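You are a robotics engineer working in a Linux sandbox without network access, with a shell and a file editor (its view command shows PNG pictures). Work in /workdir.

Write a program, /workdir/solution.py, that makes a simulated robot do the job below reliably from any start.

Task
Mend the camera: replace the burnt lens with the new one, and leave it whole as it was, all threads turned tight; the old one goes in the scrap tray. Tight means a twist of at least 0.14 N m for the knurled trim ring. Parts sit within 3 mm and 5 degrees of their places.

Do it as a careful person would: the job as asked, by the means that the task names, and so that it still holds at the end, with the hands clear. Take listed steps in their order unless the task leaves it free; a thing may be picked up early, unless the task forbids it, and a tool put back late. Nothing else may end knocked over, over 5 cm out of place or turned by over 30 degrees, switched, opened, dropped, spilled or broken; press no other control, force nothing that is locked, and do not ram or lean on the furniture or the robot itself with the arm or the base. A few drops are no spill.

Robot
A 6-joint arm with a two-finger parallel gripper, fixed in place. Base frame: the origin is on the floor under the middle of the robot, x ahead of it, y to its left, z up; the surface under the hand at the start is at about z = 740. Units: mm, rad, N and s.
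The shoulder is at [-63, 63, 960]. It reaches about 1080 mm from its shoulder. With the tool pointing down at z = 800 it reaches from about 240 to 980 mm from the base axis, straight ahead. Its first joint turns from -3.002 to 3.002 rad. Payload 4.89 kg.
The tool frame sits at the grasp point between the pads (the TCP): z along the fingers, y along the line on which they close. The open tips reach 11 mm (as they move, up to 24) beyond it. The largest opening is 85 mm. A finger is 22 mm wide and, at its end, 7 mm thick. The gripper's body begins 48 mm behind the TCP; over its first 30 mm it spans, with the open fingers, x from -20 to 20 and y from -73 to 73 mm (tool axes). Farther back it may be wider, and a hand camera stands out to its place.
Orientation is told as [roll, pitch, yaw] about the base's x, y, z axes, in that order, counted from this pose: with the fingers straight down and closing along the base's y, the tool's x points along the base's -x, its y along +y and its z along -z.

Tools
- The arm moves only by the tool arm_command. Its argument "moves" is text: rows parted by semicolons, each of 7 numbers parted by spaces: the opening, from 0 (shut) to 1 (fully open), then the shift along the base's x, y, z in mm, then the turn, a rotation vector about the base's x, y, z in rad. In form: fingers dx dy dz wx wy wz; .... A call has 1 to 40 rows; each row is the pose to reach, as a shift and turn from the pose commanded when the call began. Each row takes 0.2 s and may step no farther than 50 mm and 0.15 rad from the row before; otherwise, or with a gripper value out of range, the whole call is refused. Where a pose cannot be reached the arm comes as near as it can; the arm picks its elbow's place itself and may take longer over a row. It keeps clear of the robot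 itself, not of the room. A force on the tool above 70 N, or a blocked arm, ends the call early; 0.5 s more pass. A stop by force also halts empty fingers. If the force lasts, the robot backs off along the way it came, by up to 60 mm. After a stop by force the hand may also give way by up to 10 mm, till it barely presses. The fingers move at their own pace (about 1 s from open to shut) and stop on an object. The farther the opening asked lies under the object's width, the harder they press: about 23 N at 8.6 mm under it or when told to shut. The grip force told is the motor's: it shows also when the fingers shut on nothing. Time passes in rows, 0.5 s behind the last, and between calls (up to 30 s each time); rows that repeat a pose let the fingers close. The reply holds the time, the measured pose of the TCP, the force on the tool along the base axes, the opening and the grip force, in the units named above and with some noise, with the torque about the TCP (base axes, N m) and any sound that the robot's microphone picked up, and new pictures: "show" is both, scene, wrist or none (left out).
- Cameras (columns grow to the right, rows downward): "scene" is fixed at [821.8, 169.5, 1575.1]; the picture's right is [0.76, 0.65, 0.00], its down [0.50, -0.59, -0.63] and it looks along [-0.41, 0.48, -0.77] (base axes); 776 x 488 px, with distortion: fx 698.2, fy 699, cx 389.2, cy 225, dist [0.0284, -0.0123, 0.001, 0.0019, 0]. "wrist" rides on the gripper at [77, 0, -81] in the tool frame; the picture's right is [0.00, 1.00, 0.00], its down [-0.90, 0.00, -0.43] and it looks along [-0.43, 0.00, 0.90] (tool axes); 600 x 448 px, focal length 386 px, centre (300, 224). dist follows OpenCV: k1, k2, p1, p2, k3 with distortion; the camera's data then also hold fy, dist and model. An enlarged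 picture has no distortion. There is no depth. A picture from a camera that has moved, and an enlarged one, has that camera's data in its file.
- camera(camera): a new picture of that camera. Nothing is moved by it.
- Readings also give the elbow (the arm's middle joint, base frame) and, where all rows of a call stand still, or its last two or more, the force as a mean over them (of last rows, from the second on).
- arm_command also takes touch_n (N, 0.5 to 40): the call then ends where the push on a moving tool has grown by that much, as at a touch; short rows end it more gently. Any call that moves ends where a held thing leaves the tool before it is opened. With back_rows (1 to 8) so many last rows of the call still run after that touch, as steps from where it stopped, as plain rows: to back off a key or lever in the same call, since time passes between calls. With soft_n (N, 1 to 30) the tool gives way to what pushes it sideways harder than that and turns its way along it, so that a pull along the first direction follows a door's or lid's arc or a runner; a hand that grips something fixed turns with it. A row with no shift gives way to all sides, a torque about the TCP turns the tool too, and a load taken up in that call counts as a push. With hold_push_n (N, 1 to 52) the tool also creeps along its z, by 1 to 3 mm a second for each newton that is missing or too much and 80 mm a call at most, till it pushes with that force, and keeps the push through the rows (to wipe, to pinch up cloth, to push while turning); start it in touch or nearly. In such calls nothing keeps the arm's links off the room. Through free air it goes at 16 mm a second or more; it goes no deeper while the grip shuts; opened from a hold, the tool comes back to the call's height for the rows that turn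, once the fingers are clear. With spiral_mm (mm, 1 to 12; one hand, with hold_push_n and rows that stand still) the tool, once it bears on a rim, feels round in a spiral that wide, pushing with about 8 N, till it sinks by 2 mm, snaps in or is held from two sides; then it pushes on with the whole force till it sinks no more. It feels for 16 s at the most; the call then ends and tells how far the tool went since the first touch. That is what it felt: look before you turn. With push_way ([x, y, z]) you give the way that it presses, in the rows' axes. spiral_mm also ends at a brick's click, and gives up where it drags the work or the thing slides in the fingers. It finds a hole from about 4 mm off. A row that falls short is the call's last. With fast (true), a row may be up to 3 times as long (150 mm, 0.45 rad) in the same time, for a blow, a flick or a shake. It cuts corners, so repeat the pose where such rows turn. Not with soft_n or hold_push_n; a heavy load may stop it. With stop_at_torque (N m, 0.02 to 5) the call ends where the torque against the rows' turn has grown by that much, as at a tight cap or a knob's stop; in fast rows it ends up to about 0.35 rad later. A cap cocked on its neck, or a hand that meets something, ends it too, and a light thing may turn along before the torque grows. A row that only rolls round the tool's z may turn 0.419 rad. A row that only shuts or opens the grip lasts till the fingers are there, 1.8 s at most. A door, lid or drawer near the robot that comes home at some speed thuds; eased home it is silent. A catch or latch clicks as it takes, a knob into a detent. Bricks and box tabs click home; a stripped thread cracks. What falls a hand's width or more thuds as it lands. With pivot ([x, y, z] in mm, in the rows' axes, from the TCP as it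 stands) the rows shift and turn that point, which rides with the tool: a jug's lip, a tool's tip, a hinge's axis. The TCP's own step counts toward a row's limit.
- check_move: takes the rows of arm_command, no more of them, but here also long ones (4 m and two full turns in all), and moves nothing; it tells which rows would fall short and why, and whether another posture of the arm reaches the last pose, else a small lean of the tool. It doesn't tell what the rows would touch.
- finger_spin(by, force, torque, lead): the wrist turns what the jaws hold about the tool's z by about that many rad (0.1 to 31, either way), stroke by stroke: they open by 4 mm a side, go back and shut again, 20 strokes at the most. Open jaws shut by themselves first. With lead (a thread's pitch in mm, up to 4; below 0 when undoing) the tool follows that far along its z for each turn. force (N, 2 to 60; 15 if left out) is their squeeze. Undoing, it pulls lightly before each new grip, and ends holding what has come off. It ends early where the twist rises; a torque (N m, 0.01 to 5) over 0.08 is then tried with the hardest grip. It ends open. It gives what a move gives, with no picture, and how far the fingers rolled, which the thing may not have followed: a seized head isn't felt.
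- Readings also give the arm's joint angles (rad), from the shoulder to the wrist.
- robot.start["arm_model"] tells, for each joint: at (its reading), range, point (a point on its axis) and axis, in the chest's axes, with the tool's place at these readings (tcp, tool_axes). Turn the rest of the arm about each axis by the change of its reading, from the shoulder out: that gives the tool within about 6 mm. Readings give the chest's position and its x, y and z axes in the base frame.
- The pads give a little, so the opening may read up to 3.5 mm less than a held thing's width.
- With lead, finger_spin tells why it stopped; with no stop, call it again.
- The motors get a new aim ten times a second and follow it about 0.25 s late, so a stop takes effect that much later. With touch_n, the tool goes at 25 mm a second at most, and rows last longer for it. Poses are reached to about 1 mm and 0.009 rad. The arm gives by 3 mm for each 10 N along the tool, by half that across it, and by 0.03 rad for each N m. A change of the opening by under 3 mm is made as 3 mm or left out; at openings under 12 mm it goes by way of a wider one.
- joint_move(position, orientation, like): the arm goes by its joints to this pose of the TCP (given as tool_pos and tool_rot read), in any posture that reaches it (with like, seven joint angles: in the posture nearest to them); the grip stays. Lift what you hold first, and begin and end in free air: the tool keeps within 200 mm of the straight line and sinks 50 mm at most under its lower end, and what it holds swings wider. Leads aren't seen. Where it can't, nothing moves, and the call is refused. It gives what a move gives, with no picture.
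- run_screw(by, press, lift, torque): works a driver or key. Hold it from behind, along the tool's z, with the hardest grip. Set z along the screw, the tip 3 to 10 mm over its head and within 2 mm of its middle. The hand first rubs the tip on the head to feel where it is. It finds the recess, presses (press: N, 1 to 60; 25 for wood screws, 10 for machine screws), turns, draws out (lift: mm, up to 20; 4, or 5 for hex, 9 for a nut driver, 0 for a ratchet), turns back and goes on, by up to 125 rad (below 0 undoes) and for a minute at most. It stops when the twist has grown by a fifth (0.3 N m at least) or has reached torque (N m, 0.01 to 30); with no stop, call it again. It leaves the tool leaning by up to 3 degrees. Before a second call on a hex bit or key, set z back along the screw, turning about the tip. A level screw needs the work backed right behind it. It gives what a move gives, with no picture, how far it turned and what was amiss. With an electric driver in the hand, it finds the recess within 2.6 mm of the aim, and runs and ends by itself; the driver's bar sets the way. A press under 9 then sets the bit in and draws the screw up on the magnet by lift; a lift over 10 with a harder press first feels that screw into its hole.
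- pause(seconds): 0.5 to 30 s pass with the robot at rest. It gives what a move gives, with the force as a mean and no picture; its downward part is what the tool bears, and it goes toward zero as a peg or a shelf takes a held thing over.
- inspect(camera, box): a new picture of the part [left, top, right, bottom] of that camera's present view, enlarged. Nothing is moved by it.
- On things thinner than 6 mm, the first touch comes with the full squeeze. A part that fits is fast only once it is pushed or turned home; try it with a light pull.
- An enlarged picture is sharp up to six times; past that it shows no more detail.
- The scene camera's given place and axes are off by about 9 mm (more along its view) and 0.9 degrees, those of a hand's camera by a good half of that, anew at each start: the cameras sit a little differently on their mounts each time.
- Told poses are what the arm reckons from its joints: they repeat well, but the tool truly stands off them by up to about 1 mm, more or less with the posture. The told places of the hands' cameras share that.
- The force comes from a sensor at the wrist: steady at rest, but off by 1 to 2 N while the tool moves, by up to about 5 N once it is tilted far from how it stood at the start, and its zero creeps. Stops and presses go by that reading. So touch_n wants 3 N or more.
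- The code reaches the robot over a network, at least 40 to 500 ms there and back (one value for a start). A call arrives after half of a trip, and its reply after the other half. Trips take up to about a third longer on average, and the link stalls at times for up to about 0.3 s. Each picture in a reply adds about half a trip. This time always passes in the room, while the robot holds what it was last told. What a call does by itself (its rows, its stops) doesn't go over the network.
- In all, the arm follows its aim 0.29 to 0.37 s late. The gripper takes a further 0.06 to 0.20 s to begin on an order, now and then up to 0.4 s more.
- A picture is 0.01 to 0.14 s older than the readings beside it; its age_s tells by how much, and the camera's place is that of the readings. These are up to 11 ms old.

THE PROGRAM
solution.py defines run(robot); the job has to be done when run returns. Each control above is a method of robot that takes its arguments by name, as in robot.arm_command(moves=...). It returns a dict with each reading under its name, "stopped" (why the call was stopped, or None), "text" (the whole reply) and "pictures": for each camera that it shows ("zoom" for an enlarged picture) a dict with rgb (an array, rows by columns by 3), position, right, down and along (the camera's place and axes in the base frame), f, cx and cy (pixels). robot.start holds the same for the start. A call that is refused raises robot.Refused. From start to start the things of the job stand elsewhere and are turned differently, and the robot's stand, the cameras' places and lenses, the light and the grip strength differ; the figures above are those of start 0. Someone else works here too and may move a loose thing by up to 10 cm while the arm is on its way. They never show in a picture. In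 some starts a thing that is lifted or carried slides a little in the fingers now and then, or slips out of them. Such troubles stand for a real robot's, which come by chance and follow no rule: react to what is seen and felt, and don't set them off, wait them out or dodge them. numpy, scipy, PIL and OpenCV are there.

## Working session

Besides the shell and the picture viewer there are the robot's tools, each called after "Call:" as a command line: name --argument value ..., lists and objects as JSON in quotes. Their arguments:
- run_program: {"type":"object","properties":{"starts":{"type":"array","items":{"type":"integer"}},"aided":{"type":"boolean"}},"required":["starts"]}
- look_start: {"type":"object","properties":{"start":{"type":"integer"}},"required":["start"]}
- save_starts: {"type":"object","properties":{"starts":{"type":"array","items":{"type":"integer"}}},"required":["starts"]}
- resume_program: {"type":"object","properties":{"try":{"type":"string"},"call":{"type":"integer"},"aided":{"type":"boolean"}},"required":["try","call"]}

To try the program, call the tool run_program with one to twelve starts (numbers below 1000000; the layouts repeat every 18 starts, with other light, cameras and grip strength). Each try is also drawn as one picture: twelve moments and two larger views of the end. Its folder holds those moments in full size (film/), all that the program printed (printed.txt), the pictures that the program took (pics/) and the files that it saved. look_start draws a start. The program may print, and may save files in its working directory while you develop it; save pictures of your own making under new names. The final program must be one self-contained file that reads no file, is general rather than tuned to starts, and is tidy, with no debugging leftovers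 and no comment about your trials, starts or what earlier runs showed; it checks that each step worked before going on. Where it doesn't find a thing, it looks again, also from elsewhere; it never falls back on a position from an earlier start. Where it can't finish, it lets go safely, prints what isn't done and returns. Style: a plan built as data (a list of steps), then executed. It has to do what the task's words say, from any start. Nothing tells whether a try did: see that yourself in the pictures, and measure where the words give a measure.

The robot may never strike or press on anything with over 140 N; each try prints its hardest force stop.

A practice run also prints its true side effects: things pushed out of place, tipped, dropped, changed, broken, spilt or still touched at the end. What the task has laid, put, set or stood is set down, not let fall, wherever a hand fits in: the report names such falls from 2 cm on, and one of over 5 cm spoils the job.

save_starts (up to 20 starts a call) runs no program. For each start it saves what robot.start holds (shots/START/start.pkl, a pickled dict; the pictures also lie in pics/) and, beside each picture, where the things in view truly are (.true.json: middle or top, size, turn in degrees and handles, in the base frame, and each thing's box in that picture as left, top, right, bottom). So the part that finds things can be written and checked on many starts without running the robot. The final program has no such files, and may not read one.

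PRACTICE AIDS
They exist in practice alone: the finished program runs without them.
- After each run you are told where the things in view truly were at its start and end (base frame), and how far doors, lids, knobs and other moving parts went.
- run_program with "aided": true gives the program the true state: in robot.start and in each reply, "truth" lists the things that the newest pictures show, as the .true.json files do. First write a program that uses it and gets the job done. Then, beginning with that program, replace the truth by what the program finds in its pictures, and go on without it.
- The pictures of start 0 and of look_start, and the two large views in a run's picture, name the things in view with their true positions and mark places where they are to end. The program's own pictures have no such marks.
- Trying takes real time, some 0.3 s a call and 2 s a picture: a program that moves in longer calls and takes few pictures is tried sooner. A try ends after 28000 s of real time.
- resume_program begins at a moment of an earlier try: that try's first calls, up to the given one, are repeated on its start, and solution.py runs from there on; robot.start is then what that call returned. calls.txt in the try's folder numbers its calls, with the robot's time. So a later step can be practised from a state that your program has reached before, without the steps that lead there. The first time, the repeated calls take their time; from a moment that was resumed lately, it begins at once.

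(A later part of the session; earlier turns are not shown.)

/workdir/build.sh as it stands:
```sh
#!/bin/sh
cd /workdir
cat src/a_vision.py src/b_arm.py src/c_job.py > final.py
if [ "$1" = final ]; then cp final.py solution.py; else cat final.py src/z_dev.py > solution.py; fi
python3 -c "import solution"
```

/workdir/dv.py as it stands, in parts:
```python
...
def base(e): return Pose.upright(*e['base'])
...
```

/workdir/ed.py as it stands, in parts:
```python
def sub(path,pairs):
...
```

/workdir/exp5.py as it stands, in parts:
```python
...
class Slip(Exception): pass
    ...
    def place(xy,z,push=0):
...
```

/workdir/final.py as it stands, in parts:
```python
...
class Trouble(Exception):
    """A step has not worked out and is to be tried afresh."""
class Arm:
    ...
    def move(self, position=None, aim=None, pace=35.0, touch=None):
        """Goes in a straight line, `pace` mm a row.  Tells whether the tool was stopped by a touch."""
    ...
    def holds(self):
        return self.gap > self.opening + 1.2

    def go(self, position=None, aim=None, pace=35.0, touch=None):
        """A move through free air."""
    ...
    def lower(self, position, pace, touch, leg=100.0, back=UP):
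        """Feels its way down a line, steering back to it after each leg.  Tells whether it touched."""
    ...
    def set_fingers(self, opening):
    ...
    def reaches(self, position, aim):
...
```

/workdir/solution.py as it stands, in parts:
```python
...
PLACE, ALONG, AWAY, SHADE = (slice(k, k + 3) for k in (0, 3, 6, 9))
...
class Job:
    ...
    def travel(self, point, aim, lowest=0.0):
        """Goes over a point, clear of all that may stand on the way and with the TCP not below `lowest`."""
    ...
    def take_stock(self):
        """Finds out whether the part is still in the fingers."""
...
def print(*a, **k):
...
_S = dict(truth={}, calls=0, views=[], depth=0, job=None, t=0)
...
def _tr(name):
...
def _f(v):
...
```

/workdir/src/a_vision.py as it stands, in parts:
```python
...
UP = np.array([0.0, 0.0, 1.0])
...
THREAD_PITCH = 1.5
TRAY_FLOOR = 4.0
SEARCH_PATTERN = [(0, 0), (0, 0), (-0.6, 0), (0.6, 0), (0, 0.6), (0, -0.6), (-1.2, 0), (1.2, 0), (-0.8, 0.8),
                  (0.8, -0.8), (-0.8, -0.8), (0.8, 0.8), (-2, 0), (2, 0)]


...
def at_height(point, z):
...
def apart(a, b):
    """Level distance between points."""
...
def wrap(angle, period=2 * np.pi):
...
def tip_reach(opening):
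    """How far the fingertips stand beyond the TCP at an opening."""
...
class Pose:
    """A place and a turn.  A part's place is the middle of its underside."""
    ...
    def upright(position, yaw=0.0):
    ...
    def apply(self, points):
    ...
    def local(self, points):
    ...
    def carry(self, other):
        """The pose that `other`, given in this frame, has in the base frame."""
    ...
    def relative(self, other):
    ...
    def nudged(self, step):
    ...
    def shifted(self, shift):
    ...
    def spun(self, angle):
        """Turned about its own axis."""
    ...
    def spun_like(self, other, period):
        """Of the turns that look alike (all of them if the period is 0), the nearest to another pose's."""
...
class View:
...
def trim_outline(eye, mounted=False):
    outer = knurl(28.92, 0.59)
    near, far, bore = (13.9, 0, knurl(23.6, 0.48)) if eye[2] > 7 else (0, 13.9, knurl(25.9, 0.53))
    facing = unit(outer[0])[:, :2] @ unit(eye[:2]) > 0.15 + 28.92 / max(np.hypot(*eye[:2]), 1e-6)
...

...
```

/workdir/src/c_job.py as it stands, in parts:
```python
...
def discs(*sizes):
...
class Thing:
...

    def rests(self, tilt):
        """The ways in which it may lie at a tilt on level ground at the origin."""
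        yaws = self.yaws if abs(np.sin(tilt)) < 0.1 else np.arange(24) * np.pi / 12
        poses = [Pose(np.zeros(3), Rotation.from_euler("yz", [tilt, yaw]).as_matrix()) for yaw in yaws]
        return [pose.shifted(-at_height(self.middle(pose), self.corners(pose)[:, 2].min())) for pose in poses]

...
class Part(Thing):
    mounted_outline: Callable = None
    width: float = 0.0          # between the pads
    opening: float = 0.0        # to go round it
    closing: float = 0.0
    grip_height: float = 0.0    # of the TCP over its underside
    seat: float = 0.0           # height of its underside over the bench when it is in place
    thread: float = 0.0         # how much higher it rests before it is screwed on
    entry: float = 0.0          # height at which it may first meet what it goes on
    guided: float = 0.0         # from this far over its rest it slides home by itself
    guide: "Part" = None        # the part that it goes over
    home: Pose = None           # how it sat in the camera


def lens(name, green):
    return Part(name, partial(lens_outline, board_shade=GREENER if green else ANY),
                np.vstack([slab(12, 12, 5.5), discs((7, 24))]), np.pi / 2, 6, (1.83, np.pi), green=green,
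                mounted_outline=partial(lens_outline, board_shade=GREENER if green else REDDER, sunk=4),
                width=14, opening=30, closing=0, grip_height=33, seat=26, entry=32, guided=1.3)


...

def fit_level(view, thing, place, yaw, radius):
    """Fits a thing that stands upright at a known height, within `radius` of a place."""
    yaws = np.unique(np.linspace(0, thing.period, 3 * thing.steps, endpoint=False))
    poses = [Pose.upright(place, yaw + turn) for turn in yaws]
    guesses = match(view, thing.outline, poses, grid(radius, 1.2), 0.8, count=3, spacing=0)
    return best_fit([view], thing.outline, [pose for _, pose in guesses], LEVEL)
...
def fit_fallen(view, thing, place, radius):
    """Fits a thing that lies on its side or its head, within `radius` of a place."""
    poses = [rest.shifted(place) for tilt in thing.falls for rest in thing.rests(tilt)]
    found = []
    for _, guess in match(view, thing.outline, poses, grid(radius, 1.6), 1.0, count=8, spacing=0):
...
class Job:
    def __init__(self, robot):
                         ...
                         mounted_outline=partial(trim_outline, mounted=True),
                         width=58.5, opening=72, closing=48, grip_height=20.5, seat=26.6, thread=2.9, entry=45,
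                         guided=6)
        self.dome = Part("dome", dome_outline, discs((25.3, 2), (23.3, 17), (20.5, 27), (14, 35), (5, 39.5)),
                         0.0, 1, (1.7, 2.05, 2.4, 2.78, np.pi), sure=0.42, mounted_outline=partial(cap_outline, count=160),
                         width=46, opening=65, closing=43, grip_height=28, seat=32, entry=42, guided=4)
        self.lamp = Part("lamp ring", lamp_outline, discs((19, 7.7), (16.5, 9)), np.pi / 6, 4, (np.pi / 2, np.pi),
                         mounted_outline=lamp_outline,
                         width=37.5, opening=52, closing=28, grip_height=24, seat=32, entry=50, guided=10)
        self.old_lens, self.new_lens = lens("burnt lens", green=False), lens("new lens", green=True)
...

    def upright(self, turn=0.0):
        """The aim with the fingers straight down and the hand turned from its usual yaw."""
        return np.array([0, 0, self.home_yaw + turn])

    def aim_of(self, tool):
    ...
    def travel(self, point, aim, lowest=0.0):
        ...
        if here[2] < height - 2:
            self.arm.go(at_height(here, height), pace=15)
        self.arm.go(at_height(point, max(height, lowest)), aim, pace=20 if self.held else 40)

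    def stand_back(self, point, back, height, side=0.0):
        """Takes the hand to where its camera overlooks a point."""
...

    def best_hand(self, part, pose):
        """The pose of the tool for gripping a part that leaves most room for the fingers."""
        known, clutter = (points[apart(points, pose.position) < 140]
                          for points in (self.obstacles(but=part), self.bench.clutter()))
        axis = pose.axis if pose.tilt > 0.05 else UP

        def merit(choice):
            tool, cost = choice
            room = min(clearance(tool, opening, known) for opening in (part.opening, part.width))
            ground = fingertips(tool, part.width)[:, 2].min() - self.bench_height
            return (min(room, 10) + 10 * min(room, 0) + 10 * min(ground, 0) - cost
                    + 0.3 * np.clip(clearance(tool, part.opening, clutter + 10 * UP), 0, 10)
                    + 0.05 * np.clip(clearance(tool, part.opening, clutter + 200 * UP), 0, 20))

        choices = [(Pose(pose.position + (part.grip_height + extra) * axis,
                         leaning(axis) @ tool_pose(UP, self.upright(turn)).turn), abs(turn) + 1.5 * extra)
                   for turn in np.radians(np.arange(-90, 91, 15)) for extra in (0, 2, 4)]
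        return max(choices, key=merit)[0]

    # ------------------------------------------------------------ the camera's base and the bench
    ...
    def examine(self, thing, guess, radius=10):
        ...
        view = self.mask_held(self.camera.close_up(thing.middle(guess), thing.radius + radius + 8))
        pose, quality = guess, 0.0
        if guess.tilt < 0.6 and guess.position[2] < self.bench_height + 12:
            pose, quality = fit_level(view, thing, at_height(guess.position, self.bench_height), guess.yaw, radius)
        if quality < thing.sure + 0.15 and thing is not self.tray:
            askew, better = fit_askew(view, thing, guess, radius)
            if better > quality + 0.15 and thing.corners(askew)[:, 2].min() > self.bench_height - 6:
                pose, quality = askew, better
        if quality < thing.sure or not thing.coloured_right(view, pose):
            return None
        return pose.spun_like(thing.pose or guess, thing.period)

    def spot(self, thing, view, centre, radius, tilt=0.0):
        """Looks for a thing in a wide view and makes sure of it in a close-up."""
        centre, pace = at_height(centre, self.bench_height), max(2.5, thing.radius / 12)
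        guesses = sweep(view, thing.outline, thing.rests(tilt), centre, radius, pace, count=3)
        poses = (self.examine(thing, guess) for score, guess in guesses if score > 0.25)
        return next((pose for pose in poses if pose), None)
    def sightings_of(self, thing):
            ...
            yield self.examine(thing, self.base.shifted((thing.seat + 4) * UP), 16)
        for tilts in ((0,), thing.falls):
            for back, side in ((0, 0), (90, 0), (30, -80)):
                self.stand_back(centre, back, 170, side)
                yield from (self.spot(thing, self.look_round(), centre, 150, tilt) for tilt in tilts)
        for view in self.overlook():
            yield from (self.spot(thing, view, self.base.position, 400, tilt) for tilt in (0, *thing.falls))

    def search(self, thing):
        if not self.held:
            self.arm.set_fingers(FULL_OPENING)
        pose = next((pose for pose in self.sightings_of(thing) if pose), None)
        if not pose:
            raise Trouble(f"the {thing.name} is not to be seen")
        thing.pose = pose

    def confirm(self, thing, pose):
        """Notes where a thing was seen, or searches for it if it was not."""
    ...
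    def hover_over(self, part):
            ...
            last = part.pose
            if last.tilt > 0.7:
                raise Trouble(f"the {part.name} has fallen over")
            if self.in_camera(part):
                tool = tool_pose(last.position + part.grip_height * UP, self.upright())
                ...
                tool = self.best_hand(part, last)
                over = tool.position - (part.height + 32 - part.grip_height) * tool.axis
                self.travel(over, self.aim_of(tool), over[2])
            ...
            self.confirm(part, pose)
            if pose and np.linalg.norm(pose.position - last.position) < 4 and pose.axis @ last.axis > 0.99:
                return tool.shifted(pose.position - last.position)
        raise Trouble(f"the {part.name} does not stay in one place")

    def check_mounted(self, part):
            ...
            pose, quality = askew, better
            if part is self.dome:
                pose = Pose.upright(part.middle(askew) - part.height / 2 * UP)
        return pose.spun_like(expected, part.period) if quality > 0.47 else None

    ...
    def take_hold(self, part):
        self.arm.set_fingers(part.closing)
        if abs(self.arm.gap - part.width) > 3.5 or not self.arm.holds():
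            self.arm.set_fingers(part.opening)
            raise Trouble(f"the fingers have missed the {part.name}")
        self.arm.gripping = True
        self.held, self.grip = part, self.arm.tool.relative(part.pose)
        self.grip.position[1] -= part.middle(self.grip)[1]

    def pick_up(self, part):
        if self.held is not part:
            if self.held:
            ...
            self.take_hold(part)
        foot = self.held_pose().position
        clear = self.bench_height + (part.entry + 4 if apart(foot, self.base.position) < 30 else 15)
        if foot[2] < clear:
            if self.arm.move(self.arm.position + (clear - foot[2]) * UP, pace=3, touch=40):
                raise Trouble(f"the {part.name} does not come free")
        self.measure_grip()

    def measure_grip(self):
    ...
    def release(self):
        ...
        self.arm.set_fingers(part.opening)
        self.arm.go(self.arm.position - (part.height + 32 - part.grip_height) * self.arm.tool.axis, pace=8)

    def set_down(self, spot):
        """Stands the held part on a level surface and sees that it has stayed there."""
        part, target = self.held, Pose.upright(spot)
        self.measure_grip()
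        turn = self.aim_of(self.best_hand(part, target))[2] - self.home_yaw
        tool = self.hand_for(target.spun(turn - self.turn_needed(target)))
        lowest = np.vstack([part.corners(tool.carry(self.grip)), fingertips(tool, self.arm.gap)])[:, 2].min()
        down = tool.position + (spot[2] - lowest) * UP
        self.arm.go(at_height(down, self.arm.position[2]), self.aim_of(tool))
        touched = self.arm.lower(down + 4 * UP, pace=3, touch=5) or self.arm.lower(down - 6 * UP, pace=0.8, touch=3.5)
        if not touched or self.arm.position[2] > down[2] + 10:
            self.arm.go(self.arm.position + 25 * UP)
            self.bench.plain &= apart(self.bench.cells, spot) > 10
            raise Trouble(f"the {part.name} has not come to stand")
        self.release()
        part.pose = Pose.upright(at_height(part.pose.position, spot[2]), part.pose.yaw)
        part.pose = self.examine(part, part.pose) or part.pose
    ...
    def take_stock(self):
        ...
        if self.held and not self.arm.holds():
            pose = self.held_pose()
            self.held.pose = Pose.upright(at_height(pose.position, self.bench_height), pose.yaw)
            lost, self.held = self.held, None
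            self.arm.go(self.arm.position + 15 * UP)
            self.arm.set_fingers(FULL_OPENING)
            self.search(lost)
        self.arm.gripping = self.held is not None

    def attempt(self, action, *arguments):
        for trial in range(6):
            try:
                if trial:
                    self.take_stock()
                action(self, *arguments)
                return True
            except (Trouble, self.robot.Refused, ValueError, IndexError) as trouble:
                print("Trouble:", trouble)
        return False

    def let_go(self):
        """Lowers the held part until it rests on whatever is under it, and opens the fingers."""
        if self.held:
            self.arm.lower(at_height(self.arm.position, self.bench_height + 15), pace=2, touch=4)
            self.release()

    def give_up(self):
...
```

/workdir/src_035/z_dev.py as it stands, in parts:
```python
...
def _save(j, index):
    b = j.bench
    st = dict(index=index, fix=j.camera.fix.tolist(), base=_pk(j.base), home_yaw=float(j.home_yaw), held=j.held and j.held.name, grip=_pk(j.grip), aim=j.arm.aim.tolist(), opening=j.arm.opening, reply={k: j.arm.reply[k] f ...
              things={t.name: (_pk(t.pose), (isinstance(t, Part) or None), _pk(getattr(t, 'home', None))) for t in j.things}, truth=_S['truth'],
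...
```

View /workdir/m.png

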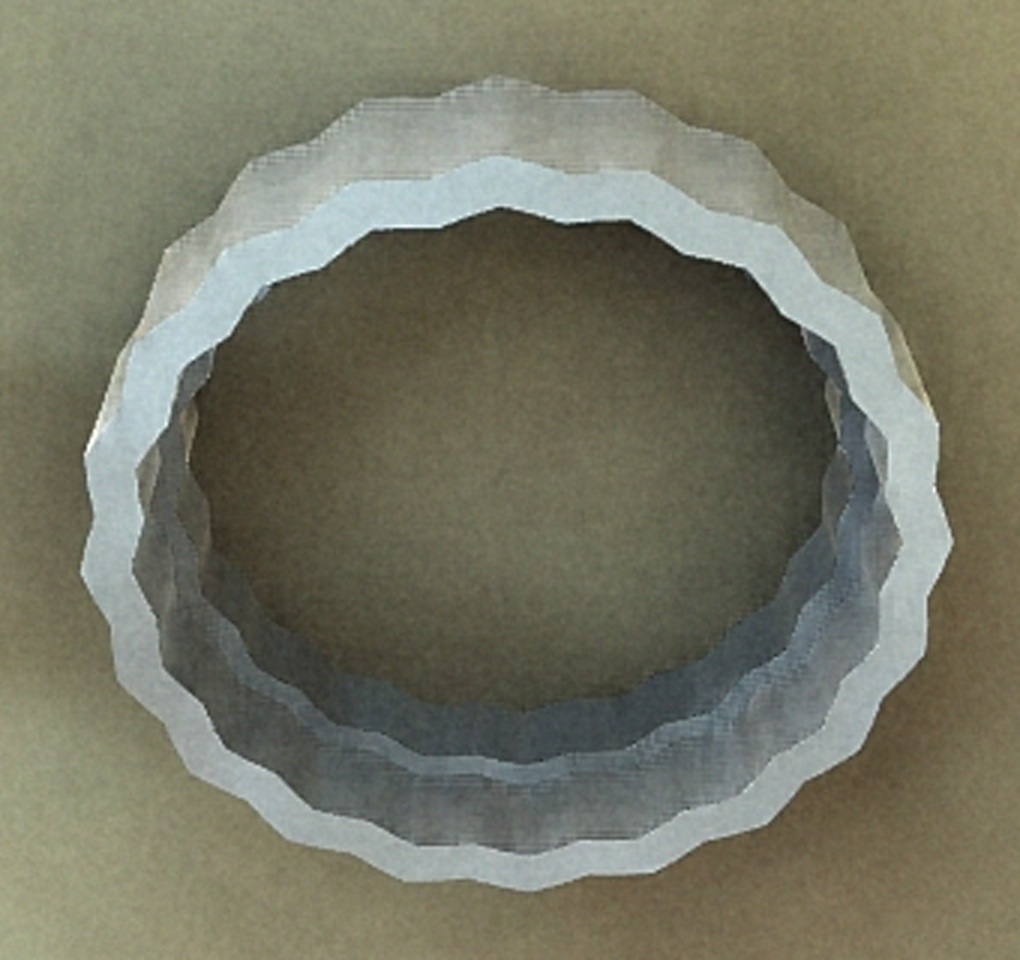

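```bash
cd /workdir && python3 - <<'P'
from ed import sub
sub('src/a_vision.py',[
("knurl(25.9, 0.53)","knurl(25.5, 0.52)"),
("TRAY_FLOOR = 4.0\n","""TRAY_FLOOR = 4.0
FALLEN = 0.7                # a part that tilts more than this has fallen over
MOST_LEAN = 1.22            # of the hand, low over the bench, with its camera uppermost
"""),
])
sub('src/b_arm.py',[
("        return self.gap > self.opening + 1.2\n","        return self.gap > 5 and self.reply[\"grip_force\"] > 2\n"),
])
sub('src/c_job.py',[
("""    def rests(self, tilt):
        \"\"\"The ways in which it may lie at a tilt on level ground at the origin.\"\"\"
        yaws = self.yaws if abs(np.sin(tilt)) < 0.1 else np.arange(24) * np.pi / 12
        poses = [Pose(np.zeros(3), Rotation.from_euler("yz", [tilt, yaw]).as_matrix()) for yaw in yaws]
""","""    def rests(self, tilts):
        \"\"\"The ways in which it may lie at some tilts on level ground at the origin.\"\"\"
        poses = [Pose(np.zeros(3), Rotation.from_euler("yz", [tilt, yaw]).as_matrix()) for tilt in tilts
                 for yaw in (self.yaws if abs(np.sin(tilt)) < 0.1 else np.arange(24) * np.pi / 12)]
"""),
("    poses = [rest.shifted(place) for tilt in thing.falls for rest in thing.rests(tilt)]\n","    poses = [rest.shifted(place) for rest in thing.rests(thing.falls)]\n"),
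("""    width: float = 0.0          # between the pads
    opening: float = 0.0        # to go round it
    closing: float = 0.0
    grip_height: float = 0.0    # of the TCP over its underside
""","""    width: float = 0.0          # between the pads
    opening: float = 0.0        # to go round it
    squeeze: float = 10.0       # how far under its width the fingers are told to go
    grip_height: float = 0.0    # of the TCP over its underside
    waist: float = 0.0          # where along its axis it is gripped when it has fallen over
    flange: float = 0.0         # how much wider it is for that grip
"""),
("""    home: Pose = None           # how it sat in the camera
""","""    home: Pose = None           # how it sat in the camera

    def width_at(self, pose):
        return self.width + self.flange * (pose.tilt > FALLEN)

    def clear_of(self, pose, tool):
        \"\"\"The place to which the tool has to draw back for its fingertips to be clear of the part.\"\"\"
        return tool.apply((tool.local(self.corners(pose))[:, 2].min() - 32) * UP)
"""),
("width=14, opening=30, closing=0, grip_height=33, seat=26, entry=32, guided=1.3)","width=14, opening=30, squeeze=14, grip_height=33, waist=18.5, seat=26, entry=32, guided=1.3)"),
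("""width=58.5, opening=72, closing=48, grip_height=20.5, seat=26.6, thread=2.9, entry=45,
                         guided=6)""","""width=58.5, opening=72, grip_height=20.5, waist=8,
                         seat=26.6, thread=2.9, entry=45, guided=6)"""),
("""0.0, 1, (1.7, 2.05, 2.4, 2.78, np.pi), sure=0.42, mounted_outline=partial(cap_outline, count=160),
                         width=46, opening=65, closing=43, grip_height=28, seat=32, entry=42, guided=4)""",
"""0.0, 1, (1.7, 2.05, 2.4, 2.78, np.pi), sure=0.42,
                         mounted_outline=partial(cap_outline, count=160),
                         width=46, opening=65, squeeze=3, grip_height=28, waist=7, flange=4,
                         seat=32, entry=42, guided=4)"""),
("width=37.5, opening=52, closing=28, grip_height=24, seat=32, entry=50, guided=10)","width=37.5, opening=52, grip_height=24, waist=6, seat=32, entry=50, guided=10)"),
("""            self.arm.go(at_height(here, height), pace=15)
""","""            self.arm.go(at_height(here, height), pace=15)
        if abs(self.arm.aim[1]) > 0.6:
            self.arm.go(aim=np.array([0, 0, self.arm.aim[2]]))
"""),
("""    def best_hand(self, part, pose):
        \"\"\"The pose of the tool for gripping a part that leaves most room for the fingers.\"\"\"
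        known, clutter = (points[apart(points, pose.position) < 140]
                          for points in (self.obstacles(but=part), self.bench.clutter()))
        axis = pose.axis if pose.tilt > 0.05 else UP

        def merit(choice):
            tool, cost = choice
            room = min(clearance(tool, opening, known) for opening in (part.opening, part.width))
            ground = fingertips(tool, part.width)[:, 2].min() - self.bench_height
            return (min(room, 10) + 10 * min(room, 0) + 10 * min(ground, 0) - cost
                    + 0.3 * np.clip(clearance(tool, part.opening, clutter + 10 * UP), 0, 10)
                    + 0.05 * np.clip(clearance(tool, part.opening, clutter + 200 * UP), 0, 20))

        choices = [(Pose(pose.position + (part.grip_height + extra) * axis,
                         leaning(axis) @ tool_pose(UP, self.upright(turn)).turn), abs(turn) + 1.5 * extra)
                   for turn in np.radians(np.arange(-90, 91, 15)) for extra in (0, 2, 4)]
        return max(choices, key=merit)[0]
""","""    def grips_from_above(self, part, pose):
        \"\"\"The ways to grip a part along its axis, each as the pose of the tool and a cost.\"\"\"
        axis = pose.axis if pose.tilt > 0.05 else UP
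        for turn, extra in product(np.radians(np.arange(-90, 91, 15)), (0, 2, 4)):
            hand = leaning(axis) @ tool_pose(UP, self.upright(turn)).turn
            yield Pose(pose.position + (part.grip_height + extra) * axis, hand), abs(turn) + 1.5 * extra

    def grips_across(self, part, pose):
        \"\"\"The ways to grip a fallen part.  The best lean back and have its top on the camera's side.\"\"\"
        width, ground = part.width_at(pose), max(self.bench_height, part.corners(pose)[:, 2].min())
        facing = np.arctan2(-pose.axis[1], -pose.axis[0]) - self.home_yaw
        turns = np.radians(np.arange(-90, 91, 15)) if pose.tilt > 2.9 else [wrap(facing)]
        aims = [(turn, lean, abs(turn) + 12 * (lean + 0.4)) for turn in turns for lean in (-0.4, 0) if abs(turn) < 2.6]
        for (turn, lean, cost), extra in product(aims + [(wrap(facing + np.pi), 0, 30)], (0, 2)):
            tool = tool_pose(pose.apply(part.waist * UP), self.upright(turn, lean))
            tool = tool.shifted((8 - tip_reach(width)) * tool.axis)
            rise = max(0, ground + 1 - fingertips(tool, width)[:, 2].min()) + extra
            yield tool.shifted(rise * UP), cost + 1.5 * extra

    def roomiest(self, part, choices):
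        \"\"\"Of some (pose of the tool, cost) at a part, the pose that leaves most room for the hand.\"\"\"
        choices = list(choices)
        known, clutter = (points[apart(points, choices[0][0].position) < 250]
                          for points in (self.obstacles(but=part), self.bench.clutter()))

        def merit(choice):
            tool, cost = choice
            room = min(clearance(tool, opening, known) for opening in (part.opening, part.width))
            ground = fingertips(tool, part.width)[:, 2].min() - self.bench_height
            return (min(room, 10) + 10 * min(room, 0) + 10 * min(ground, 0) - cost
                    + 0.3 * np.clip(clearance(tool, part.opening, clutter + 10 * UP), 0, 10)
                    + 0.05 * np.clip(clearance(tool, part.opening, clutter + 200 * UP), 0, 20))

        return max(choices, key=merit)[0]

    def best_hand(self, part, pose):
        grips = self.grips_across if pose.tilt > FALLEN else self.grips_from_above
        return self.roomiest(part, grips(part, pose))
"""),
("""    def upright(self, turn=0.0):
        \"\"\"The aim with the fingers straight down and the hand turned from its usual yaw.\"\"\"
        return np.array([0, 0, self.home_yaw + turn])
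""","""    def upright(self, turn=0.0, lean=0.0):
        \"\"\"The aim with the fingers down, the hand turned from its usual yaw and leaning so that its camera rises.\"\"\"
        return np.array([0, lean, self.home_yaw + turn])
"""),
("""        pose, quality = guess, 0.0
        if guess.tilt < 0.6 and guess.position[2] < self.bench_height + 12:
            pose, quality = fit_level(view, thing, at_height(guess.position, self.bench_height), guess.yaw, radius)
        if quality < thing.sure + 0.15 and thing is not self.tray:
            askew, better = fit_askew(view, thing, guess, radius)
            if better > quality + 0.15 and thing.corners(askew)[:, 2].min() > self.bench_height - 6:
                pose, quality = askew, better
        if quality < thing.sure or not thing.coloured_right(view, pose):
            return None
        return pose.spun_like(thing.pose or guess, thing.period)

    def spot(self, thing, view, centre, radius, tilt=0.0):
        \"\"\"Looks for a thing in a wide view and makes sure of it in a close-up.\"\"\"
        centre, pace = at_height(centre, self.bench_height), max(2.5, thing.radius / 12)
        guesses = sweep(view, thing.outline, thing.rests(tilt), centre, radius, pace, count=3)
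""","""        place = at_height(thing.middle(guess), self.bench_height)
        pose, quality = guess, 0.0
        for fitter, start in ((fit_level, Pose.upright(place, guess.yaw)), (fit_fallen, place), (fit_askew, guess)):
            other, better = fitter(view, thing, start, radius)
            if better > quality + 0.12 and self.could_lie(thing, other):
                pose, quality = other, better
            if quality > thing.sure + 0.2 or thing is self.tray:
                break
        if quality < (thing.sure if pose.tilt < FALLEN else 0.58) or not thing.coloured_right(view, pose):
            return None
        return pose.spun_like(thing.pose or guess, thing.period)

    def could_lie(self, thing, pose):
        \"\"\"Whether a pose keeps a thing out of the bench and the camera's base.\"\"\"
        corners = thing.corners(pose)
        ground = self.bench_height + 25 * (apart(corners, self.base.position) < 30)
        return (corners[:, 2] - ground).min() > -6

    def spot(self, thing, view, centre, radius, tilts=(0,)):
        \"\"\"Looks for a thing in a wide view and makes sure of it in a close-up.\"\"\"
        centre, pace = at_height(centre, self.bench_height), max(2.5, thing.radius / 12)
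        guesses = sweep(view, thing.outline, thing.rests(tilts), centre, radius, pace, count=3)
"""),
("""def fit_level(view, thing, place, yaw, radius):
    \"\"\"Fits a thing that stands upright at a known height, within `radius` of a place.\"\"\"
    yaws = np.unique(np.linspace(0, thing.period, 3 * thing.steps, endpoint=False))
    poses = [Pose.upright(place, yaw + turn) for turn in yaws]
""","""def fit_level(view, thing, guess, radius):
    \"\"\"Fits a thing that stands upright at a known height, within `radius` of a guess.\"\"\"
    poses = [guess.spun(turn) for turn in np.unique(np.linspace(0, thing.period, 3 * thing.steps, endpoint=False))]
"""),
("""        for tilts in ((0,), thing.falls):
            for back, side in ((0, 0), (90, 0), (30, -80)):
                self.stand_back(centre, back, 170, side)
                yield from (self.spot(thing, self.look_round(), centre, 150, tilt) for tilt in tilts)
        for view in self.overlook():
            yield from (self.spot(thing, view, self.base.position, 400, tilt) for tilt in (0, *thing.falls))
""","""        for back, side in ((0, 0), (90, 0), (30, -80)):
            self.stand_back(centre, back, 170, side)
            yield from self.scan(thing, self.look_round(), centre, 170)
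        for view in self.overlook():
            yield from self.scan(thing, view, self.base.position, 400)

    def scan(self, thing, view, centre, radius):
        \"\"\"Looks for a thing between the other parts, first for it upright and then for it fallen over.\"\"\"
        view.cover(self.base.apply(discs((33, 8), (33, 25))))
        for other in self.standing():
            if other is not thing and other is not self.tray:
                view.cover(other.corners(other.pose), margin=1)
        yield self.spot(thing, view, centre, radius)
        yield self.spot(thing, view, centre, radius, thing.falls)
"""),
("""            if last.tilt > 0.7:
                raise Trouble(f"the {part.name} has fallen over")
""",""),
("over = tool.position - (part.height + 32 - part.grip_height) * tool.axis","over = part.clear_of(last, tool)"),
("""            if pose and np.linalg.norm(pose.position - last.position) < 4 and pose.axis @ last.axis > 0.99:
                return tool.shifted(pose.position - last.position)
""","""            shift = part.middle(part.pose) - part.middle(last)
            if pose and np.linalg.norm(shift) < 4 and pose.axis @ last.axis > 0.99:
                return tool.shifted(shift)
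"""),
("""        self.arm.set_fingers(part.closing)
        if abs(self.arm.gap - part.width) > 3.5 or not self.arm.holds():
""","""        width = part.width_at(part.pose)
        self.arm.set_fingers(width - part.squeeze)
        if abs(self.arm.gap - width) > 3.5 or not self.arm.holds():
"""),
("""        self.held, self.grip = part, self.arm.tool.relative(part.pose)
        self.grip.position[1] -= part.middle(self.grip)[1]

    def pick_up(self, part):
""","""        seen = self.arm.tool.relative(part.pose)
        square = seen.nudged(np.array([0, 0, 0, *np.cross(seen.axis, seen.axis * [1, 0, 1])]))
        self.held, self.grip = part, square.shifted(part.middle(seen) * [1, 0, 1] - part.middle(square))

    def pick_up(self, part):
        \"\"\"Lifts a part and has it hang upright from the hand.\"\"\"
        for _ in range(5):
            self.lift(part)
            if abs(self.hanging_tilt()) < FALLEN:
                return
            self.turn_over()
        raise Trouble(f"the {part.name} cannot be stood upright")

    def lift(self, part):
"""),
("""        foot = self.held_pose().position
        clear = self.bench_height + (part.entry + 4 if apart(foot, self.base.position) < 30 else 15)
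        if foot[2] < clear:
            if self.arm.move(self.arm.position + (clear - foot[2]) * UP, pace=3, touch=40):
                raise Trouble(f"the {part.name} does not come free")
        self.measure_grip()
""","""        pose = self.held_pose()
        clear = self.bench_height + (part.entry + 4 if apart(pose.position, self.base.position) < 30 else 15)
        rise = clear - part.corners(pose)[:, 2].min()
        if rise > 0 and self.arm.move(self.arm.position + rise * UP, pace=3, touch=40):
            raise Trouble(f"the {part.name} does not come free")
        self.measure_grip()

    def hanging_tilt(self):
        \"\"\"By how much the hand has to lean for the held part to be upright.\"\"\"
        return np.arctan2(self.grip.axis[0], -self.grip.axis[2])

    def turn_over(self):
        \"\"\"Lays the held part down with the hand leaning sideways: upright, or failing that on its side.\"\"\"
        part, spot = self.held, self.free_spot(60)
        self.measure_grip()
        tilt = self.hanging_tilt()
        lean = next((min(tilt - rest, MOST_LEAN) for rest, slack in ((0, 0.6), (np.pi / 2, 0.1))
                     if 0 < tilt - rest < MOST_LEAN + slack), 0)
        tools = [(self.resting(tool_pose(spot, self.upright(side * turn, lean)), spot[2]), 3 * abs(turn - 1.57))
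                 for side in (-1, 1) for turn in (1.2, 1.57, 2.0)]
        choices = [(tool, cost) for tool, cost in tools if self.arm.reaches(tool.position, self.aim_of(tool))]
        self.put_down(self.roomiest(part, choices))
        if tilt - lean < FALLEN and lean:
            part.pose = Pose.upright(at_height(part.pose.position, spot[2]))
"""),
("""        self.arm.go(self.arm.position - (part.height + 32 - part.grip_height) * self.arm.tool.axis, pace=8)

    def set_down(self, spot):
        \"\"\"Stands the held part on a level surface and sees that it has stayed there.\"\"\"
        part, target = self.held, Pose.upright(spot)
        self.measure_grip()
        turn = self.aim_of(self.best_hand(part, target))[2] - self.home_yaw
        tool = self.hand_for(target.spun(turn - self.turn_needed(target)))
        lowest = np.vstack([part.corners(tool.carry(self.grip)), fingertips(tool, self.arm.gap)])[:, 2].min()
        down = tool.position + (spot[2] - lowest) * UP
        self.arm.go(at_height(down, self.arm.position[2]), self.aim_of(tool))
        touched = self.arm.lower(down + 4 * UP, pace=3, touch=5) or self.arm.lower(down - 6 * UP, pace=0.8, touch=3.5)
        if not touched or self.arm.position[2] > down[2] + 10:
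            self.arm.go(self.arm.position + 25 * UP)
            self.bench.plain &= apart(self.bench.cells, spot) > 10
            raise Trouble(f"the {part.name} has not come to stand")
        self.release()
""","""        self.arm.go(part.clear_of(part.pose, self.arm.tool), pace=8)

    def resting(self, tool, height):
        \"\"\"The tool's pose raised or lowered until the held part or the fingers just rest at a height.\"\"\"
        points = np.vstack([self.held.corners(tool.carry(self.grip)), fingertips(tool, self.arm.gap)])
        return tool.shifted((height - points[:, 2].min()) * UP)

    def put_down(self, tool):
        \"\"\"Lowers the held part until it touches, with the tool about at a pose, and lets go of it.\"\"\"
        down = tool.position
        self.arm.go(at_height(down, self.arm.position[2]), self.aim_of(tool))
        touched = self.arm.lower(down + 4 * UP, pace=3, touch=5) or self.arm.lower(down - 6 * UP, pace=0.8, touch=3.5)
        if not touched or self.arm.position[2] > down[2] + 10:
            self.arm.go(self.arm.position + 25 * UP)
            self.bench.plain &= apart(self.bench.cells, down) > 10
            raise Trouble(f"the {self.held.name} has not come to rest")
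        self.release()

    def set_down(self, spot):
        \"\"\"Stands the held part on a level surface and sees that it has stayed there.\"\"\"
        part, target = self.held, Pose.upright(spot)
        self.measure_grip()
        turn = self.aim_of(self.best_hand(part, target))[2] - self.home_yaw
        self.put_down(self.resting(self.hand_for(target.spun(turn - self.turn_needed(target))), spot[2]))
"""),
("""        if part is self.dome:
            outline = partial(outline, squeeze=max(0.0, 1 - self.arm.gap / 46.9) * self.grip.turn[1])
""","""        if part is self.dome:
            outline = partial(outline, squeeze=max(0.0, 1 - self.arm.gap / 46.9) * self.grip.turn[1])
"""),
])
sub('src/z_dev.py',[("('opening', 'tool_pos', 'tool_rot', 'joint angles')","('opening', 'tool_pos', 'tool_rot', 'joint angles', 'grip_force')")])
P
./build.sh; grep -n "closing" final.py; sed -i 's/fit_level(v,th,place,0,10)/fit_level(v,th,Pose.upright(place),10)/' /tmp/a.py; cat h_dome.py; ls runs/035_start100/state*
```

```text
def _probe(job, closing):
    part = job.dome; part.closing = closing
    job.reach_round(part); job.take_hold(part); job.arm.gripping = False
    print('! closing', closing, 'gap', job.arm.gap, job.arm.reply['grip_force'])
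    job.pick_up(part)
    seat = Pose.upright(at_height(job.lamp.pose.position, job.bench_height + 32), 0)
    tool = job.hand_for(seat); job.travel(tool.position, job.aim_of(tool)); job.measure_grip()
    ahead = heading(job.arm.aim[2]); side = np.cross(UP, ahead)
    down = seat.position - job.arm.tool.turn @ job.grip.position
    job.arm.go(down + 11 * UP, pace=3)
    for f, s in [(0, s) for s in (0, .4, -.4, .8, -.8, 1.2, -1.2, 0)] + [(f, 0) for f in (.7, -.7, 1.4, -1.4, 2.1, -2.1, 0)]:
        p = down + f * ahead + s * side
        job.arm.settle(p, 0.15)
        t = job.arm.lower(p + 4.5 * UP, pace=1, touch=3, leg=4)
        d = job.arm.position - down
        print('!', (f, s), 'HIT' if t else 'in ', round(d @ ahead, 2), round(d @ side, 2), round(d[2], 1), job.arm.gap)
        job.arm.go(at_height(job.arm.position, down[2] + 11), pace=3)
    job.measure_grip()
    job.set_down(job.free_spot(part.radius))
def HOOK(job, steps):
    return [('light', _probe, 45.8), ('mid', _probe, 44), ('firm', _probe, 39)]
runs/035_start100/state001.pkl
runs/035_start100/state006.pkl
runs/035_start100/state018.pkl
runs/035_start100/state033.pkl
runs/035_start100/state040.pkl
runs/035_start100/state050.pkl
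runs/035_start100/state063.pkl
runs/035_start100/state086.pkl
runs/035_start100/state106.pkl
runs/035_start100/state133.pkl
runs/035_start100/state144.pkl
runs/035_start100/state170.pkl
runs/035_start100/state203.pkl
runs/035_start100/state233.pkl
runs/035_start100/state263.pkl
runs/035_start100/state276.pkl
runs/035_start100/state282.pkl
```

```bash
cd /workdir && cat > h_tumble.py <<'P'

# ---- tumble test
_FLIP = np.diag([1.0, -1, -1])
def _flipped(outline, h):
    def f(eye):
        r = outline(eye @ _FLIP + h * UP).copy()
        for k in (PLACE, ALONG, AWAY): r[:, k] = r[:, k] @ _FLIP
        r[:, 2] += h
        return r
    return f
def _tumble(job, part):
    rng = _D.setdefault('rng', np.random.default_rng(abs(hash(tuple(job.base.position.round(3)))) % 2**32))
    if part.name in _D: return
    _D[part.name] = 1
    if part in (job.trim, job.lamp) and rng.random() < 0.6:
        o, h = part.outline, part.height
        part.outline = _flipped(o, h); part.pose = part.pose.carry(Pose(h * UP, _FLIP))
        try:
            job.pick_up(part)
            job.travel(job.free_spot(40) + rng.normal(0, 15, 3) * [1, 1, 0], job.upright(rng.uniform(-1, 1)))
        finally: part.outline = o
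    else:
        g = Job.grips_from_above
        def leaned(self, p, pose):
            for t, c in g(self, p, pose):
                w = pose.apply(max(p.waist, 9 if p is not job.dome else 12) * UP)
                a = self.aim_of(t); a[:2] = 0, -0.42
                t = tool_pose(w, a); t = t.shifted((6 - tip_reach(p.width)) * t.axis)
                yield t.shifted(max(0, self.bench_height + 1 - fingertips(t, p.width)[:, 2].min()) * UP), c
        Job.grips_from_above = leaned
        try: job.lift(part)
        finally: Job.grips_from_above = g
        spot = job.free_spot(60) + rng.normal(0, 20, 3) * [1, 1, 0]
        job.arm.go(spot + 110 * UP, job.upright(rng.choice([-1, 1]) * rng.uniform(1.2, 2), 1.35))
        job.arm.go(spot + rng.uniform(45, 60) * UP, touch=5)
    job.arm.set_fingers(85)
    print('! TUMBLED', part.name, 'call', _S['calls'])
    job.take_stock()
_D = {}
_srch = Job.search
def _sw(self, thing):
    c = _S['calls']
    try: _srch(self, thing)
    finally: print('! searched', thing.name, c, '->', _S['calls'], _f(thing.pose), thing.middle(thing.pose).round(1), _tr(thing.name))
Job.search = _sw
_to = Job.turn_over
def _tow(self):
    p = self.held; t = np.degrees(self.hanging_tilt()); _to(self)
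    print('! turned', p.name, 'hanging %.0f' % t, 'aim', np.degrees(self.arm.aim - self.upright()).round(), 'call', _S['calls'])
Job.turn_over = _tow
_plan0 = _plan
def _plan(job):
    s = _plan0(job); T = lambda p: ('tumble ' + p.name, _tumble, p)
    return s[:8] + [T(job.old_lens)] + s[8:10] + [T(job.new_lens), s[10], T(job.lamp), s[11], T(job.dome), s[12], T(job.trim)] + s[13:]
P
./build.sh; cat h_tumble.py >> solution.py; python3 -c "import solution"
```

```text
(no output)
```

Call:
run_program --starts '[54,55]' --aided true

```text
start 54: the program ran to its end; ended at 1339 s after 799 calls; force stops 0; side effects: none; picture: runs/036_start54/film.png
truly, at the start (base frame, mm): new lens middle [515.0, 496.0, 752.0], turned -35.0 degrees; lamp ring middle [610.0, 660.0, 776.0], turned 0.0 degrees; clear dome middle [610.0, 660.0, 792.0], turned 0.0 degrees; knurled trim ring middle [610.0, 660.0, 774.0], turned 0.0 degrees; burnt lens middle [610.0, 660.0, 778.0], turned 0.0 degrees; wdc scrap top [440.0, 710.0, 744.0], turned 0.0 degrees; keypad case middle [80.0, 650.0, 750.0], turned 0.0 degrees
truly, at the end (base frame, mm): new lens middle [610.0, 660.0, 778.0], turned 91.0 degrees; lamp ring middle [611.0, 660.0, 776.0], turned 120.0 degrees; clear dome middle [428.0, 562.0, 759.0], turned 149.0 degrees; knurled trim ring middle [608.0, 534.0, 747.0], turned 0.0 degrees; burnt lens middle [441.0, 709.0, 756.0], turned 161.0 degrees; wdc scrap top [440.0, 710.0, 744.0], turned 0.0 degrees; scrap tray middle [440.0, 710.0, 753.0], turned 0.0 degrees; keypad board middle [260.0, 590.0, 764.0], turned 0.0 degrees; switch plate middle [260.0, 670.0, 756.0], turned 0.0 degrees; plate holder middle [260.0, 670.0, 747.0], turned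 0.0 degrees; volume knob middle [260.0, 745.0, 753.0], turned 0.0 degrees; camera parts holder middle [795.0, 680.0, 743.0], turned 0.0 degrees; leaflet middle [569.0, 926.0, 873.0], turned -6.0 degrees
15 <433.3 556.9 778.0 y-162 t157.4> [427.6 561.8 759.8]  TRUE [428.0, 562.0] foot 730.0 yaw 149.0 tilt 158
! searched dome 619 -> 626 <432.8 556.5 778.6 y-168 t158.7> [427.6 561.4 760.2]  TRUE [428.0, 562.0] foot 730.0 yaw 149.0 tilt 158
! searched dome 630 -> 637 <432.7 556.8 778.1 y-168 t158.6> [427.5 561.7 759.7]  TRUE [428.0, 562.0] foot 730.0 yaw 149.0 tilt 158
! searched dome 641 -> 648 <432.9 556.7 778.3 y-168 t158.7> [427.7 561.6 759.9]  TRUE [428.0, 562.0] foot 730.0 yaw 149.0 tilt 158
! searched dome 652 -> 659 <432.9 556.7 778.3 y-168 t158.7> [427.7 561.6 759.9]  TRUE [428.0, 562.0] foot 730.0 yaw 149.0 tilt 158
Trouble: the dome does not stay in one place
! searched dome 666 -> 673 <432.9 556.6 778.3 y-168 t158.6> [427.7 561.6 759.9]  TRUE [428.0, 562.0] foot 730.0 yaw 149.0 tilt 158
! searched dome 677 -> 684 <433.0 556.7 778.4 y-168 t158.6> [427.8 561.6 760. ]  TRUE [428.0, 562.0] foot 730.0 yaw 149.0 tilt 158
! searched dome 688 -> 695 <432.9 556.6 778.3 y-167 t158.6> [427.7 561.6 759.9]  TRUE [428.0, 562.0] foot 730.0 yaw 149.0 tilt 158
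! searched dome 699 -> 706 <433.1 556.4 778.3 y-168 t158.6> [427.9 561.4 759.9]  TRUE [428.0, 562.0] foot 730.0 yaw 149.0 tilt 158
! searched dome 710 -> 717 <432.9 556.7 778.4 y-168 t158.7> [427.7 561.7 760. ]  TRUE [428.0, 562.0] foot 730.0 yaw 149.0 tilt 158
! searched dome 721 -> 728 <432.9 556.8 778.1 y-165 t158.0> [427.4 561.7 759.7]  TRUE [428.0, 562.0] foot 730.0 yaw 149.0 tilt 158
Trouble: the dome does not stay in one place
! searched dome 735 -> 742 <432.8 556.7 778.2 y-167 t158.6> [427.6 561.7 759.8]  TRUE [428.0, 562.0] foot 730.0 yaw 149.0 tilt 158
! searched dome 746 -> 753 <433.5 556.4 778.1 y-161 t157.3> [427.6 561.3 759.9]  TRUE [428.0, 562.0] foot 730.0 yaw 149.0 tilt 158
! searched dome 757 -> 764 <432.8 556.7 778.6 y-168 t158.6> [427.6 561.7 760.2]  TRUE [428.0, 562.0] foot 730.0 yaw 149.0 tilt 158
! searched dome 768 -> 775 <432.9 556.8 778.1 y-168 t158.6> [427.7 561.7 759.7]  TRUE [428.0, 562.0] foot 730.0 yaw 149.0 tilt 158
! searched dome 779 -> 786 <433.1 556.5 778.3 y-168 t158.6> [427.9 561.5 759.9]  TRUE [428.0, 562.0] foot 730.0 yaw 149.0 tilt 158
! searched dome 790 -> 797 <433.0 556.8 778.1 y-168 t158.7> [427.8 561.7 759.7]  TRUE [428.0, 562.0] foot 730.0 yaw 149.0 tilt 158
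Trouble: the dome does not stay in one place
Not done: put the dome back; tumble trim ring; put the trim ring back; turn the trim ring tight; see that the burnt lens is still in the tray; take the hand away

start 55: the program ran to its end; ended at 450 s after 262 calls; force stops 11, the hardest at 271 N; side effects: pressed on back bench with the arm or base; pressed on wdc body with the arm or base; picture: runs/036_start55/film.png
truly, at the start (base frame, mm): new lens middle [495.0, 491.0, 752.0], turned -85.0 degrees; lamp ring middle [510.0, 660.0, 776.0], turned 0.0 degrees; clear dome middle [510.0, 660.0, 792.0], turned 0.0 degrees; knurled trim ring middle [510.0, 660.0, 774.0], turned 0.0 degrees; burnt lens middle [510.0, 660.0, 778.0], turned 0.0 degrees; wdc scrap top [340.0, 710.0, 744.0], turned 0.0 degrees; keypad board middle [160.0, 590.0, 764.0], turned 0.0 degrees
truly, at the end (base frame, mm): new lens middle [442.0, 428.0, 750.0], turned -109.0 degrees; lamp ring middle [560.0, 551.0, 744.0], turned -8.0 degrees; clear dome middle [497.0, 526.0, 760.0], turned -12.0 degrees; knurled trim ring middle [494.0, 584.0, 747.0], turned -7.0 degrees; burnt lens middle [340.0, 710.0, 756.0], turned 143.0 degrees; wdc scrap top [340.0, 710.0, 744.0], turned 0.0 degrees
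ED burnt lens call 121
! searched burnt lens 124 -> 130 <393.1 383.2 752.7 y98 t107.5> [391.5 394.6 749.1]  TRUE [393.0, 394.0] foot 735.0 yaw -82.0 tilt 106
! turned burnt lens hanging 84 aim [ -0.  70. -90.] call 156
Trouble: stopped in row 1: the force on the tool passed its limit at 156 N (the readings are from after the stop); the commanded pose is now the measured one
Trouble: stopped in row 1: the force on the tool passed its limit at 127 N (the readings are from after the stop); the commanded pose is now the measured one
Trouble: stopped in row 1: the force on the tool passed its limit at 101 N (the readings are from after the stop); the commanded pose is now the measured one
Trouble: stopped in row 1: the arm was blocked (forearm on something outside); the commanded pose is now the measured one
Trouble: stopped in row 1: the force on the tool passed its limit at 262 N (the readings are from after the stop); the commanded pose is now the measured one
Trouble: stopped in row 1: the force on the tool passed its limit at 146 N (the readings are from after the stop); the commanded pose is now the measured one
Trouble: there is no free place on the bench
Trouble: stopped in row 1: the force on the tool passed its limit at 260 N (the readings are from after the stop); the commanded pose is now the measured one
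Trouble: stopped in row 1: the arm was blocked (forearm on something outside); the commanded pose is now the measured one
Trouble: stopped in row 1: the force on the tool passed its limit at 201 N (the readings are from after the stop); the commanded pose is now the measured one
Trouble: stopped in row 1: the force on the tool passed its limit at 250 N (the readings are from after the stop); the commanded pose is now the measured one
Trouble: stopped in row 1: the force on the tool passed its limit at 271 N (the readings are from after the stop); the commanded pose is now the measured one
Trouble: stopped in row 1: the force on the tool passed its limit at 144 N (the readings are from after the stop); the commanded pose is now the measured one
Trouble: stopped in row 1: the force on the tool passed its limit at 88 N (the readings are from after the stop); the commanded pose is now the measured one
Not done: tumble new lens; put the new lens in; tumble lamp ring; put the lamp ring back; tumble dome; put the dome back; tumble trim ring; put the trim ring back; turn the trim ring tight; see that the burnt lens is still in the tray; take the hand away
```

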